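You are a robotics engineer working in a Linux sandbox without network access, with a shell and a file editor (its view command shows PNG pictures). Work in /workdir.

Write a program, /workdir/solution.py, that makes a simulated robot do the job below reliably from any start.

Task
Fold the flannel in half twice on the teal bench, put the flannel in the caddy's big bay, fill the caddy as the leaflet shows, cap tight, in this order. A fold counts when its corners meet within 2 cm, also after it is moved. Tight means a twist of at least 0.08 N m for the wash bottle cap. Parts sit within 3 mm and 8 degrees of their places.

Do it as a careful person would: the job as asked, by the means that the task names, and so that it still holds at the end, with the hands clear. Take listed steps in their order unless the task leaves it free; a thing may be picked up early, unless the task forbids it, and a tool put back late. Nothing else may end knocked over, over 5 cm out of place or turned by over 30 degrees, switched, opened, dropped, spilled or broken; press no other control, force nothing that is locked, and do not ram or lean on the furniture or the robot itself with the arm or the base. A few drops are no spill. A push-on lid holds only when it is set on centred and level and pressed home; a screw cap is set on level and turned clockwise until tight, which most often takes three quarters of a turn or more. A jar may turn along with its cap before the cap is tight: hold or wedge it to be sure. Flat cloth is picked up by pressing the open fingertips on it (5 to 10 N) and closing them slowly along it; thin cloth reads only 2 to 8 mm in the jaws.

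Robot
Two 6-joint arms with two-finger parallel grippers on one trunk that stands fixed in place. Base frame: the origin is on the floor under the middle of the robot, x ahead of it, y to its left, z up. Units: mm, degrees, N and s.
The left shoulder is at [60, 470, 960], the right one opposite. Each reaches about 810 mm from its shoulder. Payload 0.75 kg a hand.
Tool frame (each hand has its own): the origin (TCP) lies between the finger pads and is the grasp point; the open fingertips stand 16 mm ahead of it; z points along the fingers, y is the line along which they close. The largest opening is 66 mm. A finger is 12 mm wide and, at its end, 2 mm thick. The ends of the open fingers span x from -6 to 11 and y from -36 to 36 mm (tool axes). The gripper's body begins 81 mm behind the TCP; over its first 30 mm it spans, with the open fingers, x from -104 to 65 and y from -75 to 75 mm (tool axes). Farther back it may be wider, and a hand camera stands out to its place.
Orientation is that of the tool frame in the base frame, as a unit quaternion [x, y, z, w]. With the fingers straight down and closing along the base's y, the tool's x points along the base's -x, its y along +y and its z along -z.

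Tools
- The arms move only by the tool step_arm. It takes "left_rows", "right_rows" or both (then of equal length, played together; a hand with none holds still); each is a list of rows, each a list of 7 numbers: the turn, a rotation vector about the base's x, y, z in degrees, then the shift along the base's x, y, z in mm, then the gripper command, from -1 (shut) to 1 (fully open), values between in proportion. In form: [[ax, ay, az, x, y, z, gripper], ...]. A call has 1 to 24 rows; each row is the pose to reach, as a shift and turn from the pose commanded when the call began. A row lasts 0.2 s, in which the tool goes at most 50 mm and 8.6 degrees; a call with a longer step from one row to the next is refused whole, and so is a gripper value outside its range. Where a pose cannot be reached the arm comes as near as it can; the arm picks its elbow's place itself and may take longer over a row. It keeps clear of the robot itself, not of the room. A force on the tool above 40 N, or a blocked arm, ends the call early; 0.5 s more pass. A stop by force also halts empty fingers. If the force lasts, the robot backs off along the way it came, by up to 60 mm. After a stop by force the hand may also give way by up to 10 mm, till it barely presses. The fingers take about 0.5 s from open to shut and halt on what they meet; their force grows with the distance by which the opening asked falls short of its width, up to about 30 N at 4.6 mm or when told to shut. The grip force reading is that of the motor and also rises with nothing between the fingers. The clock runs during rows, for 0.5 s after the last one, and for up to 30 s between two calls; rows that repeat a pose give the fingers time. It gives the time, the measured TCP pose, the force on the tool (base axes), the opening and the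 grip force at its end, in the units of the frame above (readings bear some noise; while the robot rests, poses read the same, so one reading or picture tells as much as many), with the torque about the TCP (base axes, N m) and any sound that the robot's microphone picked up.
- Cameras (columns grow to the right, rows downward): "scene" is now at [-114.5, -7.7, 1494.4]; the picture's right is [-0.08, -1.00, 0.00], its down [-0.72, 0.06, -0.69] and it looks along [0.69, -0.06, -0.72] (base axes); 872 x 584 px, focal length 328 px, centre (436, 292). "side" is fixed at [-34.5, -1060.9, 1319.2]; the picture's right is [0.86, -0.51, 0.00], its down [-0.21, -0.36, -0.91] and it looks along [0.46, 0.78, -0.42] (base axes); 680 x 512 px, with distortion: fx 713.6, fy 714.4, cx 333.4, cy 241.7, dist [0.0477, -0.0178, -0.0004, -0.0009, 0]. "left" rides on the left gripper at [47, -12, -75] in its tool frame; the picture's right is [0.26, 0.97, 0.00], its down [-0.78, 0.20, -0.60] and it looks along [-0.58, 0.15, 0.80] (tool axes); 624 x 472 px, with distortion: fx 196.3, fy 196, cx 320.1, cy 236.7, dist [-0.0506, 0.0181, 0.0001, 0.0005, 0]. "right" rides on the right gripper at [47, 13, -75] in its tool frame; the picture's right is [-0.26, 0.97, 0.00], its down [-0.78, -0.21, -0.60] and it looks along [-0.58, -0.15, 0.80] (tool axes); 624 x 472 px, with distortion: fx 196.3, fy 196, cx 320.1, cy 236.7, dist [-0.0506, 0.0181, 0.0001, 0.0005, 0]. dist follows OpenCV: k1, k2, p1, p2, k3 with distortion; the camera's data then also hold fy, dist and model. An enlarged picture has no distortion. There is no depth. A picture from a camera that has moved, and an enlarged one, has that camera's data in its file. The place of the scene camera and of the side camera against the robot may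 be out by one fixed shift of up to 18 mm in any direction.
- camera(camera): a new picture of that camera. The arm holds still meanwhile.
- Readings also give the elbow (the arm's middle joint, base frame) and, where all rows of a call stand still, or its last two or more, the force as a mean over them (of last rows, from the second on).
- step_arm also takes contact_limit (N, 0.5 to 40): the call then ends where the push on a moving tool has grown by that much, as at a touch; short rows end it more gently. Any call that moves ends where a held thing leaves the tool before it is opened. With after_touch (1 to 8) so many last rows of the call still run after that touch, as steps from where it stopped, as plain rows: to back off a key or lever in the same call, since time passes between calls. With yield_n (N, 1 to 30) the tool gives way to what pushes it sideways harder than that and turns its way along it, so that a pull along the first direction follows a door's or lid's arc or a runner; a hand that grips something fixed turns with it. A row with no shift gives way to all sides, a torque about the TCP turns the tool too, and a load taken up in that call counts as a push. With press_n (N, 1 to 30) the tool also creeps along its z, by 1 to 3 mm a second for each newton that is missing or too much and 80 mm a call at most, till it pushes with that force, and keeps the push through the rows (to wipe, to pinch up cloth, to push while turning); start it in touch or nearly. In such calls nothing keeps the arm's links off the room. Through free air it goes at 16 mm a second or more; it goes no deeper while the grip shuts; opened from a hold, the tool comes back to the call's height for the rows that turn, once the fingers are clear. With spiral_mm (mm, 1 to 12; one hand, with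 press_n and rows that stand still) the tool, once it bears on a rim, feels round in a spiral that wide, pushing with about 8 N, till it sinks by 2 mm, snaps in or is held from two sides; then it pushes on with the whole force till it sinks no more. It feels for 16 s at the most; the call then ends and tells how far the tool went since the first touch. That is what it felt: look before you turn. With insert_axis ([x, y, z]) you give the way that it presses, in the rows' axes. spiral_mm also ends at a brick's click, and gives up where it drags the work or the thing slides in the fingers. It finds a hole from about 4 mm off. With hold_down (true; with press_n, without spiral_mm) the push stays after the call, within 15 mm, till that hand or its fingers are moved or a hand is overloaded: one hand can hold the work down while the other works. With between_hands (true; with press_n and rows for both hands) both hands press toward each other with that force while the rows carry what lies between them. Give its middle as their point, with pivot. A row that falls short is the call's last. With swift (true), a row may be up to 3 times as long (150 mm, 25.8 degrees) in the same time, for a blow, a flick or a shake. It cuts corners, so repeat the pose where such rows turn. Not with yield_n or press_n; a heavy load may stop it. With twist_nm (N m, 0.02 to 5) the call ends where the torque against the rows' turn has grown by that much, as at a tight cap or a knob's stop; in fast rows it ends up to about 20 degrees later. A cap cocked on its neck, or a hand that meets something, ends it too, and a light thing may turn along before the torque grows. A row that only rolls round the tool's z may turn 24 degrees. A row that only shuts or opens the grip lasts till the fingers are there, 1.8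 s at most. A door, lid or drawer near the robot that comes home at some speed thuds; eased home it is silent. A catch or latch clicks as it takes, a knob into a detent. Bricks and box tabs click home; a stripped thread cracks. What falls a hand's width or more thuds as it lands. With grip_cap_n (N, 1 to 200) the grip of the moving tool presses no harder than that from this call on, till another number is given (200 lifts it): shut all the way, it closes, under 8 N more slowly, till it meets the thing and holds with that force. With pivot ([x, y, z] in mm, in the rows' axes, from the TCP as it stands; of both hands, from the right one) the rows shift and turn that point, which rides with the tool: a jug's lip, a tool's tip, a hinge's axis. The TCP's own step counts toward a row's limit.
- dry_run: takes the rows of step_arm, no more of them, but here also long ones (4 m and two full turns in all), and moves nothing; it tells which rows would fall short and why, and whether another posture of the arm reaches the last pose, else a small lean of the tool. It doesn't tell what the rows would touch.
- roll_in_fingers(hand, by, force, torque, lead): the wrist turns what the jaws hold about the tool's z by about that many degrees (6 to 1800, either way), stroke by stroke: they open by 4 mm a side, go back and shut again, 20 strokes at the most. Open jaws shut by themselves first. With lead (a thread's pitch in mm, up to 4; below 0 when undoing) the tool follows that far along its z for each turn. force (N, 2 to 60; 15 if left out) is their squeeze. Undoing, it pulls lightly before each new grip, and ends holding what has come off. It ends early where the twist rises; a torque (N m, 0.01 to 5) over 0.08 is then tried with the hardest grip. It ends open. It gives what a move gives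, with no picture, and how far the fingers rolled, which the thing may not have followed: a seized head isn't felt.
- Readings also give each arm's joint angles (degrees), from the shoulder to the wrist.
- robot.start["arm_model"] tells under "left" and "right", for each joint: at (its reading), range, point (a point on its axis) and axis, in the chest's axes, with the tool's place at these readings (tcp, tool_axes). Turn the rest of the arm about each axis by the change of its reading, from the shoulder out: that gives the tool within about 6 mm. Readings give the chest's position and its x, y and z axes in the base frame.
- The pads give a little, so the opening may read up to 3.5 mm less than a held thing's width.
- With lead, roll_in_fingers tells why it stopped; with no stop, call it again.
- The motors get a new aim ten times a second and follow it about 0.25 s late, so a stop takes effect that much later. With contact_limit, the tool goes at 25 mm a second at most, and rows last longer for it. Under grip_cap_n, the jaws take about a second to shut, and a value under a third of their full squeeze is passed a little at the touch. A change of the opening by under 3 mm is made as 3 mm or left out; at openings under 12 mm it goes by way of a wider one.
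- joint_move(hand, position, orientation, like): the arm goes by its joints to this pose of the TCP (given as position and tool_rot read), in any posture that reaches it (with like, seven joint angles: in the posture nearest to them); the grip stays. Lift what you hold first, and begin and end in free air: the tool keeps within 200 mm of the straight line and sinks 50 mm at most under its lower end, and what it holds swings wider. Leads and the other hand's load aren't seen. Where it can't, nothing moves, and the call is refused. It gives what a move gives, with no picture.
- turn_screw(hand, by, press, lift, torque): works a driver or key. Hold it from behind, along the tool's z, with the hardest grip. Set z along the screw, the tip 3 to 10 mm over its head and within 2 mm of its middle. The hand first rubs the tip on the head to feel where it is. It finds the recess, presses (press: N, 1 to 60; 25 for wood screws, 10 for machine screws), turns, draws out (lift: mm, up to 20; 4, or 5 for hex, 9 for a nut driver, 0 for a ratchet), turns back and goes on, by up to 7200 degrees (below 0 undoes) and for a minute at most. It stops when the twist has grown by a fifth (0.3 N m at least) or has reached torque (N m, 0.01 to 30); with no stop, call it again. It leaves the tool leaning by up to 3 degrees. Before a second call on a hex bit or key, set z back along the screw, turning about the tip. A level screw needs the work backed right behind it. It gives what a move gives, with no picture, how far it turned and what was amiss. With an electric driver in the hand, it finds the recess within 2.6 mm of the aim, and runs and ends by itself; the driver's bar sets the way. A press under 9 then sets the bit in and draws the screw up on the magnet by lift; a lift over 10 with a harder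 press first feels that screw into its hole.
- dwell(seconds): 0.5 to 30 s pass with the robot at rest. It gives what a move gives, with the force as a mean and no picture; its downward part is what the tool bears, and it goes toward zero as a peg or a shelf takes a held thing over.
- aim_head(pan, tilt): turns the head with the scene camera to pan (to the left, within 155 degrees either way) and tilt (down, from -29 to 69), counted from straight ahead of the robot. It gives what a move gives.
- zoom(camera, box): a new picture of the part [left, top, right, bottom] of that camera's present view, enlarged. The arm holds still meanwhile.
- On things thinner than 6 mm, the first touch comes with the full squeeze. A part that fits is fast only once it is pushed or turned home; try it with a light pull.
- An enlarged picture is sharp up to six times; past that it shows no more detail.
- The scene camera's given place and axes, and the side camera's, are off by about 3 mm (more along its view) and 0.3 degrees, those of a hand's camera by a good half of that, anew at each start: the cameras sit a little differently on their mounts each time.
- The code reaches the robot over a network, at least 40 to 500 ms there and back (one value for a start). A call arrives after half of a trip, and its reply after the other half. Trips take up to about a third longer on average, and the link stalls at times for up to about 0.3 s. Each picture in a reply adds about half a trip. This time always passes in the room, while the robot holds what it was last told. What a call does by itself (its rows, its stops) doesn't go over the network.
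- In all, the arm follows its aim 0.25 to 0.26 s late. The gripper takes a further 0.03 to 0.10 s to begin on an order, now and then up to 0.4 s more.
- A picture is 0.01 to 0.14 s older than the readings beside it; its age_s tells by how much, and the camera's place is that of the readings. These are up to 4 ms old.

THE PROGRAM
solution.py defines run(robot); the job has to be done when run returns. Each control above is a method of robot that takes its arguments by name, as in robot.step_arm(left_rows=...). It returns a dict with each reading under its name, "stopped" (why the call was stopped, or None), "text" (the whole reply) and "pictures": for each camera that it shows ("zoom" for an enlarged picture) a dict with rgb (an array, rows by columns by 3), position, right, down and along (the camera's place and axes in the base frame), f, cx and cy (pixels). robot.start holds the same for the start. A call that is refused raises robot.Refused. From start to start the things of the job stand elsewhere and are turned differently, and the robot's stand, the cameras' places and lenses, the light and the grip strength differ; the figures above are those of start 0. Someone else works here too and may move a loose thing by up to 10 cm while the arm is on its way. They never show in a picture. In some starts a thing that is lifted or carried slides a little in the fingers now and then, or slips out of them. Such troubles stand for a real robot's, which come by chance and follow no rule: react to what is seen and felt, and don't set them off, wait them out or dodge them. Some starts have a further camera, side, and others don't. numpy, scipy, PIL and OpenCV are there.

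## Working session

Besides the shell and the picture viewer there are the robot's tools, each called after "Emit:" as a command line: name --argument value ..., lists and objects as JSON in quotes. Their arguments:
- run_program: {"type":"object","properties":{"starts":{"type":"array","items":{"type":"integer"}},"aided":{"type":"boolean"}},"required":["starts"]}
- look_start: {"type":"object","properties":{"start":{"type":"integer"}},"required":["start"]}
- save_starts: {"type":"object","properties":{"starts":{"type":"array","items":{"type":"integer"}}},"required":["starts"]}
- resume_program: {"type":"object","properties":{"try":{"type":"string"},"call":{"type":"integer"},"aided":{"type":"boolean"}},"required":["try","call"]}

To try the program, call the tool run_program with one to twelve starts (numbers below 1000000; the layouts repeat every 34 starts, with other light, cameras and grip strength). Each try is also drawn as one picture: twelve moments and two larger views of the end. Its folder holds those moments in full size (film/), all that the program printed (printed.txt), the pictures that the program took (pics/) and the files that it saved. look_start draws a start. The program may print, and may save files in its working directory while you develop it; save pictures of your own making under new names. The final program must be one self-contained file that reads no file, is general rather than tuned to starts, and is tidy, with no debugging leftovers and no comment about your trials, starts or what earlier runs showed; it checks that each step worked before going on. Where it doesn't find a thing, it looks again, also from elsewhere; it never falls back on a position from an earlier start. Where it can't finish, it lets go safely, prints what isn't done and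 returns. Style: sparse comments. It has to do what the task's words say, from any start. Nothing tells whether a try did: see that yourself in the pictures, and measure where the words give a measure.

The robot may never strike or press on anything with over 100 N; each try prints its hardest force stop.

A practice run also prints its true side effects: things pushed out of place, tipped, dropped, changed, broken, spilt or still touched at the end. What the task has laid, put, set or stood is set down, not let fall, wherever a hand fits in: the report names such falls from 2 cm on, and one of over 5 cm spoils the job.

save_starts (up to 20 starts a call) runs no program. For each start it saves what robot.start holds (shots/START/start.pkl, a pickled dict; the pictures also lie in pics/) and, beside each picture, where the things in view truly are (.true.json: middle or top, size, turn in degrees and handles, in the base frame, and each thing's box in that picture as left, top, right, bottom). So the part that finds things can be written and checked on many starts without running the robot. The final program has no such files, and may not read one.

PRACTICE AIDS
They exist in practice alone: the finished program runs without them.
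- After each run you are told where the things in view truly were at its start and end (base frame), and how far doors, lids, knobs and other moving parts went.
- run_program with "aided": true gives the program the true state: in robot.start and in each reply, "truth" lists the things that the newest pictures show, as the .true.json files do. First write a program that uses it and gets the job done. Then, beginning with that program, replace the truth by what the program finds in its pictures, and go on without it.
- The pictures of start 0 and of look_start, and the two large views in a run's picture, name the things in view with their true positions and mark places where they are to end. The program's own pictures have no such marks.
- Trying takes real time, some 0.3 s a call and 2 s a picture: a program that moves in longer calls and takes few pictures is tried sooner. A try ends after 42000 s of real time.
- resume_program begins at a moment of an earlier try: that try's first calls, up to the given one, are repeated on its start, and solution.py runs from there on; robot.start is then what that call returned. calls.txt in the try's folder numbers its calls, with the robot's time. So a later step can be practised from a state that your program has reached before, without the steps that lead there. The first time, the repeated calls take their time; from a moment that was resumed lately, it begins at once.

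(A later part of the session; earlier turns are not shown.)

```bash
cd /workdir && ls && wc -l src/*.py
```

```text
build.py
dev
exp
mont.py
pics
runs
shots
show.py
solution.py
src
start0
tmp
tools_m.py
  239 src/a_geom.py
  306 src/b_arm.py
  223 src/c_fit.py
  181 src/d_shapes.py
   56 src/e_room.py
   84 src/m_bench.py
  394 src/p_parts.py
    2 src/y_job.py
 1485 total
```

```bash
cd /workdir && cat src/a_geom.py src/b_arm.py
```

```text
import copy

import cv2
import numpy as np
from scipy import ndimage

BENCH = 740.0
UP = np.array([0.0, 0.0, 1.0])
DEG = np.pi / 180


class Trouble(Exception):
    """A step did not work out."""


class Stopped(Trouble):
    """A move ended early: the hand met something or lost what it held."""


# ---------------------------------------------------------------- geometry

def vec(*values):
    return np.array(values, float)


def norm(v):
    return float(np.linalg.norm(v))


def unit(v):
    v = np.asarray(v, float)
    return v / (np.linalg.norm(v, axis=-1, keepdims=True) + 1e-12)


def wrap(angle, period=360.0):
    return (angle + period / 2) % period - period / 2


def heading(v):
    return float(np.degrees(np.arctan2(v[1], v[0])))


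def toward(degrees):
    return vec(np.cos(degrees * DEG), np.sin(degrees * DEG), 0)


def rot(rotvec):
    return cv2.Rodrigues(np.asarray(rotvec, float).reshape(3, 1))[0]


def rotvec_of(R):
    v = vec(R[2, 1] - R[1, 2], R[0, 2] - R[2, 0], R[1, 0] - R[0, 1]) / 2
    cos = (np.trace(R) - 1) / 2
    if cos < -0.99:
        return cv2.Rodrigues(np.ascontiguousarray(R))[0].ravel()
    return unit(v) * np.arctan2(norm(v), cos)


def square_up(R):
    u, _, vt = np.linalg.svd(np.asarray(R, float))
    return u @ vt


def pose(p=(0, 0, 0), R=None):
    T = np.eye(4)
    T[:3, 3] = p
    if R is not None:
        T[:3, :3] = R
    return T


def flat_pose(x, y, yaw=0.0, z=BENCH):
    return pose((x, y, z), rot(UP * yaw * DEG))


def inv(T):
    return pose(-T[:3, :3].T @ T[:3, 3], T[:3, :3].T)


def apply(T, points):
    return np.asarray(points, float) @ T[:3, :3].T + T[:3, 3]


def nudged(T, d):
    """T shifted by d[:3] and turned about its own origin by d[3:], both in the outer axes."""
    return pose(T[:3, 3] + d[:3], rot(d[3:]) @ T[:3, :3])


def shifted(T, d):
    return pose(T[:3, 3] + d, T[:3, :3])


def gap(A, B):
    """The nudge that takes B to A."""
    return np.r_[A[:3, 3] - B[:3, 3], rotvec_of(A[:3, :3] @ B[:3, :3].T)]


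def mean_pose(poses):
    mean = np.mean(poses, 0)
    return pose(mean[:3, 3], square_up(mean[:3, :3]))


def lever(arm):
    """Carries a nudge about one point over to a point that lies at arm from it."""
    M = np.eye(6)
    M[:3, 3:] = [[0, arm[2], -arm[1]], [-arm[2], 0, arm[0]], [arm[1], -arm[0], 0]]
    return M


def spread(shift, turn):
    return np.diag(np.r_[np.ones(3) * shift, np.ones(3) * turn * DEG] ** 2)


def tilt_of(T):
    return float(np.degrees(np.arccos(np.clip(T[2, 2], -1, 1))))


def hand_pose(p, facing, lean=0.0, lean_to=None):
    """Fingers down with the camera looking toward facing; the tips lean out toward lean_to."""
    R = rot(UP * facing * DEG) @ np.diag([-1.0, 1.0, -1.0])
    way = toward(facing if lean_to is None else lean_to)
    return pose(p, rot(np.cross(way, UP) * lean * DEG) @ R)


def facing_of(T):
    return heading(np.cross(T[:3, 1], UP))


class View:
    """A picture with its camera."""

    def __init__(self, picture):
        self.rgb = np.asarray(picture["rgb"])
        axes = np.column_stack([picture["right"], picture["down"], picture["along"]])
        self.T = self.told = pose(picture["position"], square_up(axes))
        self.f = vec(picture["f"], picture.get("fy", picture["f"]))
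        self.c = vec(picture["cx"], picture["cy"]) - 0.5
        self.dist = np.array(picture.get("dist", [0.0] * 5), float)
        self.size = vec(self.rgb.shape[1], self.rgb.shape[0])
        self.hidden = np.zeros(self.rgb.shape[:2], bool)

    @property
    def eye(self):
        return self.T[:3, 3]

    def _bend(self, x, y):
        k1, k2, p1, p2, k3 = self.dist
        r2 = np.minimum(x * x + y * y, 6.0)
        return (1 + r2 * (k1 + r2 * (k2 + r2 * k3)),
                2 * p1 * x * y + p2 * (r2 + 2 * x * x), p1 * (r2 + 2 * y * y) + 2 * p2 * x * y)

    def project(self, points):
        X = (np.asarray(points, float) - self.eye) @ self.T[:3, :3]
        z = np.maximum(X[..., 2], 0.02 * np.linalg.norm(X, axis=-1) + 1e-6)
        x, y = X[..., 0] / z, X[..., 1] / z
        g, dx, dy = self._bend(x, y)
        return np.stack([x * g + dx, y * g + dy], -1) * self.f + self.c

    def rays(self, pixels):
        d = (np.asarray(pixels, float) - self.c) / self.f
        x, y = d[..., 0], d[..., 1]
        for _ in range(8 if self.dist.any() else 0):
            g, dx, dy = self._bend(x, y)
            x, y = (d[..., 0] - dx) / g, (d[..., 1] - dy) / g
        return unit(np.stack([x, y, np.ones_like(x)], -1) @ self.T[:3, :3].T)

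    def on_plane(self, pixels, z):
        D = self.rays(pixels)
        return self.eye + D * ((z - self.eye[2]) / np.minimum(D[..., 2], -1e-3))[..., None]

    def sees(self, pixels, margin=5):
        inside = ((pixels >= margin) & (pixels <= self.size - 1 - margin)).all(-1)
        return inside & ~self.pick(self.hidden, pixels)

    def scale(self, point):
        """Pixels to a millimetre at this point."""
        return self.f[0] / max((np.asarray(point) - self.eye) @ self.T[:3, 2], 20.0)

    def pick(self, image, pixels):
        at = np.clip(pixels, 0, self.size - 1).round().astype(int)
        return image[at[..., 1], at[..., 0]]

    def box_about(self, points, margin=3):
        """The part of the picture to enlarge so that it shows these points."""
        pixels = self.project(points)
        half = np.clip(max((np.ptp(pixels, axis=0) / 2 + margin) / self.size), 1 / 12, 0.5) * self.size
        middle = np.clip((pixels.min(0) + pixels.max(0)) / 2, half, self.size - half)
        return [int(v) for v in np.clip(np.r_[middle - half, middle + half].round(), 0, np.r_[self.size, self.size])]

    def hide(self, points, grow=3):
        """Marks what lies behind the convex hull of these points as not to be used."""
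        hull = cv2.convexHull(np.clip(self.project(points), -3000, 3000).round().astype(np.int32))
        mask = np.zeros(self.hidden.shape, np.uint8)
        cv2.fillConvexPoly(mask, hull, 1)
        if grow:
            cv2.polylines(mask, [hull], True, 1, 2 * grow)
        self.hidden = self.hidden | (mask > 0)


class Plan:
    """A level grid over the bench: rows run along x, columns along y."""

    def __init__(self, low, high, step):
        self.low, self.step = np.asarray(low, float)[:2], step
        self.shape = tuple(np.ceil((np.asarray(high)[:2] - self.low) / step).astype(int) + 1)
        self.xy = self.world(np.stack(np.indices(self.shape), -1))

    def world(self, cells):
        return self.low + np.asarray(cells, float) * self.step

    def cells(self, points):
        return (np.asarray(points, float)[..., :2] - self.low) / self.step

    def warp(self, view, z, image=None):
        """The picture laid out on the plane at height z, and where it is valid."""
        pixels = view.project(np.dstack([self.xy, np.full(self.shape, float(z))]))
        image = view.rgb if image is None else image
        flat = cv2.remap(image, pixels.astype(np.float32), None, cv2.INTER_LINEAR,
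                         borderMode=cv2.BORDER_REPLICATE)
        return flat.astype(np.float32), view.sees(pixels, 1)

    def fill(self, polygon):
        mask = np.zeros(self.shape, np.uint8)
        cv2.fillPoly(mask, [(self.cells(polygon)[:, ::-1] * 16).round().astype(np.int32)], 1, shift=4)
        return mask > 0


def widened(points, margin):
    return box_corners(points.min(0) - margin, points.max(0) + margin)


def box_corners(low, high):
    return np.array([[x, y, z] for x in (low[0], high[0]) for y in (low[1], high[1])
                     for z in (low[2], high[2])], float)


def ring(radius, z, count=24):
    a = np.arange(count) * 2 * np.pi / count
    return np.stack([radius * np.cos(a), radius * np.sin(a), np.full(count, float(z))], 1)
# ---------------------------------------------------------------- arms

JOINTS = [0, 1, 3, 4, 5, 6]
REACH = 597.0
WRIST = 200.0
TIP = 16.0
OPEN = 66.0
# Unknowns of an arm: joint zeros, foot shift and turn, camera mount shift and turn, sag.
DOUBT = np.r_[[2 * DEG] * 6, 11, 11, 5, [0.35 * DEG] * 3, [0.5] * 3, [0.25 * DEG] * 3, [0.3 * DEG] * 2]


class Arm:
    """One arm, moved in the bench's frame. It learns how its readings differ from where it truly is."""

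    def __init__(self, robot, side):
        self.robot, self.side, self.reply = robot, side, robot.start
        model = robot.start["arm_model"][side]
        chest = np.array(robot.start["chest position"], float)
        self.home = np.radians(model["at"])[JOINTS]
        self.limits = np.radians(model["range"])[JOINTS]
        self.points = np.array(model["point"], float)[JOINTS] + chest
        self.axes = unit(np.array(model["axis"], float)[JOINTS])
        self.tool = pose(np.array(model["tcp"]) + chest, square_up(np.array(model["tool_axes"]).T))
        self.shoulder = self.points[1]
        self.error = np.zeros(len(DOUBT))
        self.error_cov = np.diag(DOUBT ** 2)
        self.sightings = []
        self.grip = 1.0
        self.take(robot.start)
        self.wide = View(robot.start["pictures"][side])
        self.mounts, self.lenses = [inv(self.read) @ self.wide.told], []
        self.lens = self.mounts[0]
        self.find_fingers(self.wide)
        self.command, self.aim, self.goal = None, self.T, self.q
        self.trend, self.bias, self.adrift = np.zeros(6), np.zeros(6), True

    def _chain(self, q):
        R, t = np.eye(3), np.zeros(3)
        points, axes = np.zeros((6, 3)), np.zeros((6, 3))
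        for j in range(6):
            points[j], axes[j] = R @ self.points[j] + t, R @ self.axes[j]
            turn = rot(axes[j] * (q[j] - self.home[j]))
            R, t = turn @ R, turn @ (t - points[j]) + points[j]
        T = pose(t, R) @ self.tool
        return T, np.r_[np.cross(axes, T[:3, 3] - points).T, axes.T], points

    def _true(self, q, error=None):
        e = self.error if error is None else error
        T, J, points = self._chain(q)
        out = [norm((points[4] - points[j])[:2]) / 500 for j in (1, 2)]
        T, J, _ = self._chain(q + e[:6] + np.r_[0, e[18:20] * out, 0, 0, 0])
        foot = pose(self.shoulder + e[6:9], rot(e[9:12])) @ pose(-self.shoulder)
        return foot @ T, J

    def _solve(self, T, q, forward):
        for _ in range(30):
            now, J = forward(q)[:2]
            miss = gap(T, now) * vec(1, 1, 1, 200, 200, 200)
            if norm(miss) < 0.01:
                break
            J = J * vec(1, 1, 1, 200, 200, 200)[:, None]
            step = np.linalg.solve(J.T @ J + 4 * np.eye(6), J.T @ miss)
            q = q + step * min(1, 0.4 / np.abs(step).max())
            q[2] = max(q[2], 19 * DEG)
        return q

    def take(self, reply):
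        self.reply = reply
        x, y, z, w = unit(self.value("tool_rot"))
        R = rot(unit(vec(x, y, z)) * 2 * np.arctan2(norm(vec(x, y, z)), w))
        self.read = pose(self.value("position"), R)
        self.q = self._solve(self.read, np.radians(self.value("joint angles"))[JOINTS], self._chain)

    def value(self, name):
        return np.array(self.reply[f"{self.side}_{name}"], float)

    @property
    def T(self):
        return self._true(self.q)[0] @ inv(self._chain(self.q)[0]) @ self.read

    @property
    def facing(self):
        return facing_of(self.aim)

    @property
    def width(self):
        return float(self.value("width"))

    def stretch(self, T):
        """How far beyond comfortable reach this tool pose lies (negative: within)."""
        return norm(apply(T, (0, 0, -WRIST)) - self.shoulder - self.error[6:9]) - REACH

    def bend(self, T):
        """By how many degrees the wrist is bent in this tool pose."""
        to = apply(T, (0, 0, -WRIST)) - self.shoulder
        rise = np.arcsin(to[2] / norm(to)) - np.arccos(min(norm(to) / 606, 1))
        return np.degrees(np.arccos(T[:3, 2] @ (toward(heading(to)) * np.cos(rise) + UP * np.sin(rise))))

    def bearing(self, p):
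        return heading(np.asarray(p)[:2] - self.shoulder[:2])

    # Seeing

    def _camera(self, q, error):
        return self._true(q, error)[0] @ self.lens @ pose(error[12:15], rot(error[15:18]))

    def _camera_slopes(self, q):
        T = self._camera(q, self.error)
        return T, np.stack([gap(self._camera(q, self.error + d), T) / d.sum()
                            for d in np.diag(DOUBT * 0.01)], 1)

    def camera_cov(self):
        H = self._camera_slopes(self.q)[1]
        return H @ self.error_cov @ H.T + spread(0.5, 0.15)

    def placed(self, view):
        view.tool = self.T
        view.T = view.tool @ self.lens @ pose(self.error[12:15], rot(self.error[15:18]))
        return view

    def look(self, around=None):
        """A picture from the hand, enlarged about these points if any are given."""
        if around is None:
            picture = self.robot.camera(camera=self.side)["pictures"][self.side]
        else:
            box = self.placed(copy.copy(self.wide)).box_about(around)
            picture = self.robot.zoom(camera=self.side, box=box)["pictures"]["zoom"]
        view = View(picture)
        self.mounts = self.mounts[-30:] + [inv(self.read) @ view.told]
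        self.read = view.told @ inv(mean_pose(self.mounts))
        self.q = self._solve(self.read, self.q, self._chain)
        self.placed(view)
        for side in (-1, 1):
            for part in FINGER:
                view.hide(apply(view.tool, (part + vec(0, self.width / 2, 0)) * vec(1, side, 1)))
        return view

    def find_fingers(self, view):
        lens = fit_fingers(view, mean_pose(self.mounts), self.width)
        if lens is not None:
            self.lenses.append(lens)
            self.lens = mean_pose(self.lenses)

    def learn(self, camera, cov):
        """Takes in that the camera, at the present joint readings, truly stands at this pose."""
        self.sightings.append((self.q.copy(), camera, np.linalg.inv(cov + spread(0.3, 0.08))))
        for _ in range(3):
            A, b = np.diag(DOUBT ** -2), -self.error / DOUBT ** 2
            for q, seen, weight in self.sightings:
                T, H = self._camera_slopes(q)
                miss = gap(seen, T)
                weight = weight / (1 + (miss @ weight @ miss / 60 if _ else 0))
                A, b = A + H.T @ weight @ H, b + H.T @ weight @ miss
            self.error_cov = np.linalg.inv(A)
            self.error = self.error + self.error_cov @ b
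        self.aim = self._true(self.goal)[0]

    # Moving

    def _lead(self, q):
        """How far each joint's command has to lead it: by its sag, and by its friction on the side it moves to."""
        T, _, points = self._chain(q)
        out = norm(((T[:3, 3] + points[4]) / 2 - self.shoulder)[:2])
        low = vec(-0.32, 0.1 - 0.0042 * out, -0.92, -0.04, -0.17, -0.2)
        high = vec(0.3, 0.28 - 0.0014 * out, -0.14, 0.08, 0.12, 0.25)
        return ((high + low) + self.trend * (high - low)) / 2 * DEG + self.bias

    def rest(self):
        """Takes the arm to be held just where it is, as it is after a stop."""
        self.trend, self.bias, self.adrift = np.zeros(6), np.zeros(6), True
        self.command, self.aim, self.goal = self._chain(self.q + self._lead(self.q))[0], self.T, self.q

    def sync(self):
        """In free air: sets the commanded pose outright, if a stop has left it unknown."""
        if not self.adrift:
            return
        self.rest()
        T = self.command
        half = rotvec_of(T[:3, :3]) / 2
        quaternion = np.r_[unit(half) * np.sin(norm(half)), np.cos(norm(half))]
        try:
            self.take(self.robot.joint_move(hand=self.side, position=T[:3, 3].tolist(), orientation=quaternion.tolist(),
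                                             like=self.value("joint angles").tolist()))
        except self.robot.Refused:
            return
        self.aim, self.goal, self.adrift = self.T, self.q, False

    def commands(self, path, trim=False):
        """The commands that take the tool along these poses. With trim, the last move's miss is made up for."""
        q, commands = self.q, []
        for T in path:
            goal = self._solve(T, q, self._true)
            trend = np.clip(self.trend + (goal - q) / (0.08 * DEG), -1, 1)
            if trim and not commands:
                gain = np.where(trend * self.trend > 0, 1.0, 0.55) * vec(0.7, 0.7, 0.65, 0.45, 0.45, 0.45)
                self.bias = np.clip(self.bias + gain * (self.goal - q), -1.5 * DEG, 1.5 * DEG)
            self.bias = self.bias * np.exp(-np.abs(goal - q).max() / (40 * DEG))
            q, self.trend = goal, trend
            aim = q + self._lead(q)
            aim[2] = max(aim[2], 15 * DEG)
            commands.append(self._chain(aim)[0])
        self.aim, self.goal = path[-1], q
        return commands

    def follow(self, path, width=None, trim=False, **options):
        """Plays tool poses, one a row."""
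        play({self: (self.commands(path, trim), self.grip_for(width))}, **options)

    def grip_for(self, width):
        return self.grip if width is None else np.clip(np.asarray(width) / 33 - 1, -1, 1)

    def go(self, *stops, **options):
        go({self: stops}, **options)

    def raised(self, T, height):
        """T lifted to at least this height over the bench, and drawn in if it has to be."""
        T = shifted(T, UP * max(BENCH + height - T[2, 3], 0))
        while self.stretch(T) > 0:
            T = shifted(T, -2 * toward(self.bearing(T[:3, 3])))
        return T

    def arc(self, start, end, step=130.0):
        """Poses from start to end on an arc about the shoulder, so as to stay within reach and not wind the wrist up."""
        def unswung(T):
            way = self.bearing(T[:3, 3])
            turn = rot(UP * -way * DEG)
            roll = wrap(facing_of(T) - way)
            return vec(way, roll), pose(turn @ (T[:3, 3] - self.shoulder), rot(UP * -roll * DEG) @ turn @ T[:3, :3])

        (a, A), (b, B) = unswung(start), unswung(end)
        count = int(max(norm(end[:3, 3] - start[:3, 3]), 3 * abs(b - a)[1], 200 * norm(gap(B, A)[3:])) / step) + 1
        poses = []
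        for s in np.linspace(0, 1, count + 1):
            (way, roll), T = (a + (b - a) * s) * DEG, nudged(A, gap(B, A) * s)
            poses.append(self.raised(pose(self.shoulder + rot(UP * way) @ T[:3, 3], rot(UP * (way + roll)) @ T[:3, :3]), -99))
        return poses[:-1] + [end]

    def swing(self, T, speed=230.0, **options):
        self.go(*self.arc(self.aim, T)[1:], speed=speed, **options)

    def settle(self, T, point=(0, 0, 0), within=0.8, depth=1.2, turn=1.0, tries=6):
        """Corrects the pose until this point of the tool lies so near to where T would have it."""
        for left in range(tries, -1, -1):
            now = self.T
            miss, twist = apply(T, point) - apply(now, point), gap(T, now)[3:]
            near = norm(miss[:2]) <= within and abs(miss[2]) <= depth and norm(twist) <= turn * DEG
            note('   settle', miss, twist / DEG)  #dev
            if near or not left:
                return near
            R = rot(twist * np.clip(2 * norm(twist) / (turn * DEG) - 1, 0, 1)) @ now[:3, :3]
            miss[2] *= np.clip(2 * abs(miss[2]) / depth - 1, 0, 1)
            goal = pose(apply(now, point) + miss - R @ np.asarray(point, float), R)
            self.follow([goal], trim=True)

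    def set_width(self, width, rows=1, **options):
        set_widths([self], width, rows, **options)


def play(moves, **options):
    """Sends commanded poses and grips, the same number for each arm."""
    arms = list(moves)
    count = len(moves[arms[0]][0])
    rows = {arm: [] for arm in arms}
    last = {arm: arm.command for arm in arms}
    for k in range(count):
        steps = {arm: gap(moves[arm][0][k], last[arm]) for arm in arms}
        parts = int(max(max(norm(d[:3]) / 49, norm(d[3:]) / (8.4 * DEG)) for d in steps.values())) + 1
        for arm in arms:
            grip = np.broadcast_to(moves[arm][1], count)[k]
            rows[arm] += [(nudged(last[arm], steps[arm] * (i + 1) / parts), grip) for i in range(parts)]
            last[arm] = moves[arm][0][k]
    for first in range(0, len(rows[arms[0]]), 24):
        call = {}
        for arm in arms:
            batch = [(gap(T, arm.command), grip) for T, grip in rows[arm][first:first + 24]]
            call[f"{arm.side}_rows"] = [[float(v) for v in (*np.degrees(d[3:]), *d[:3], grip)] for d, grip in batch]
        reply = arms[0].robot.step_arm(**call, **options)
        for arm in arms:
            arm.take(reply)
            arm.command, arm.grip = rows[arm][first:first + 24][-1]
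            if reply["stopped"]:
                arm.rest()
        if reply["stopped"]:
            raise Stopped(reply["stopped"])


def go(stops, speed=200.0, width=None, trim=False, **options):
    """Moves each arm in straight lines through its tool poses, in step, easing out at the last."""
    paths = {arm: [arm.aim] for arm in stops}
    legs = list(zip(*stops.values()))
    for leg in legs:
        steps = {arm: gap(T, paths[arm][-1]) for arm, T in zip(stops, leg)}
        shift, turn = (max(norm(d[part]) for d in steps.values()) for part in (slice(3), slice(3, 6)))
        count = int(max(shift / (0.2 * speed), turn / (min(7.5, speed / 15) * DEG))) + 1
        shares = np.arange(1, count + 1) / count
        if leg is legs[-1] and max(shift, 200 * turn) / count > 10:
            shares = np.r_[shares[:-1], 1 - 0.4 / count, 1 - 0.12 / count, 1 - 0.02 / count, 1]
        for arm, path in paths.items():
            path += [nudged(path[-1], steps[arm] * s) for s in shares]
    play({arm: (arm.commands(path[1:], trim), arm.grip_for(width)) for arm, path in paths.items()}, **options)


def set_widths(arms, width, rows=1, **options):
    """Moves the fingers, over so many rows, with the arms still."""
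    play({arm: ([arm.command] * rows, np.linspace(arm.grip, arm.grip_for(width), rows + 1)[1:])
          for arm in arms}, **options)
```

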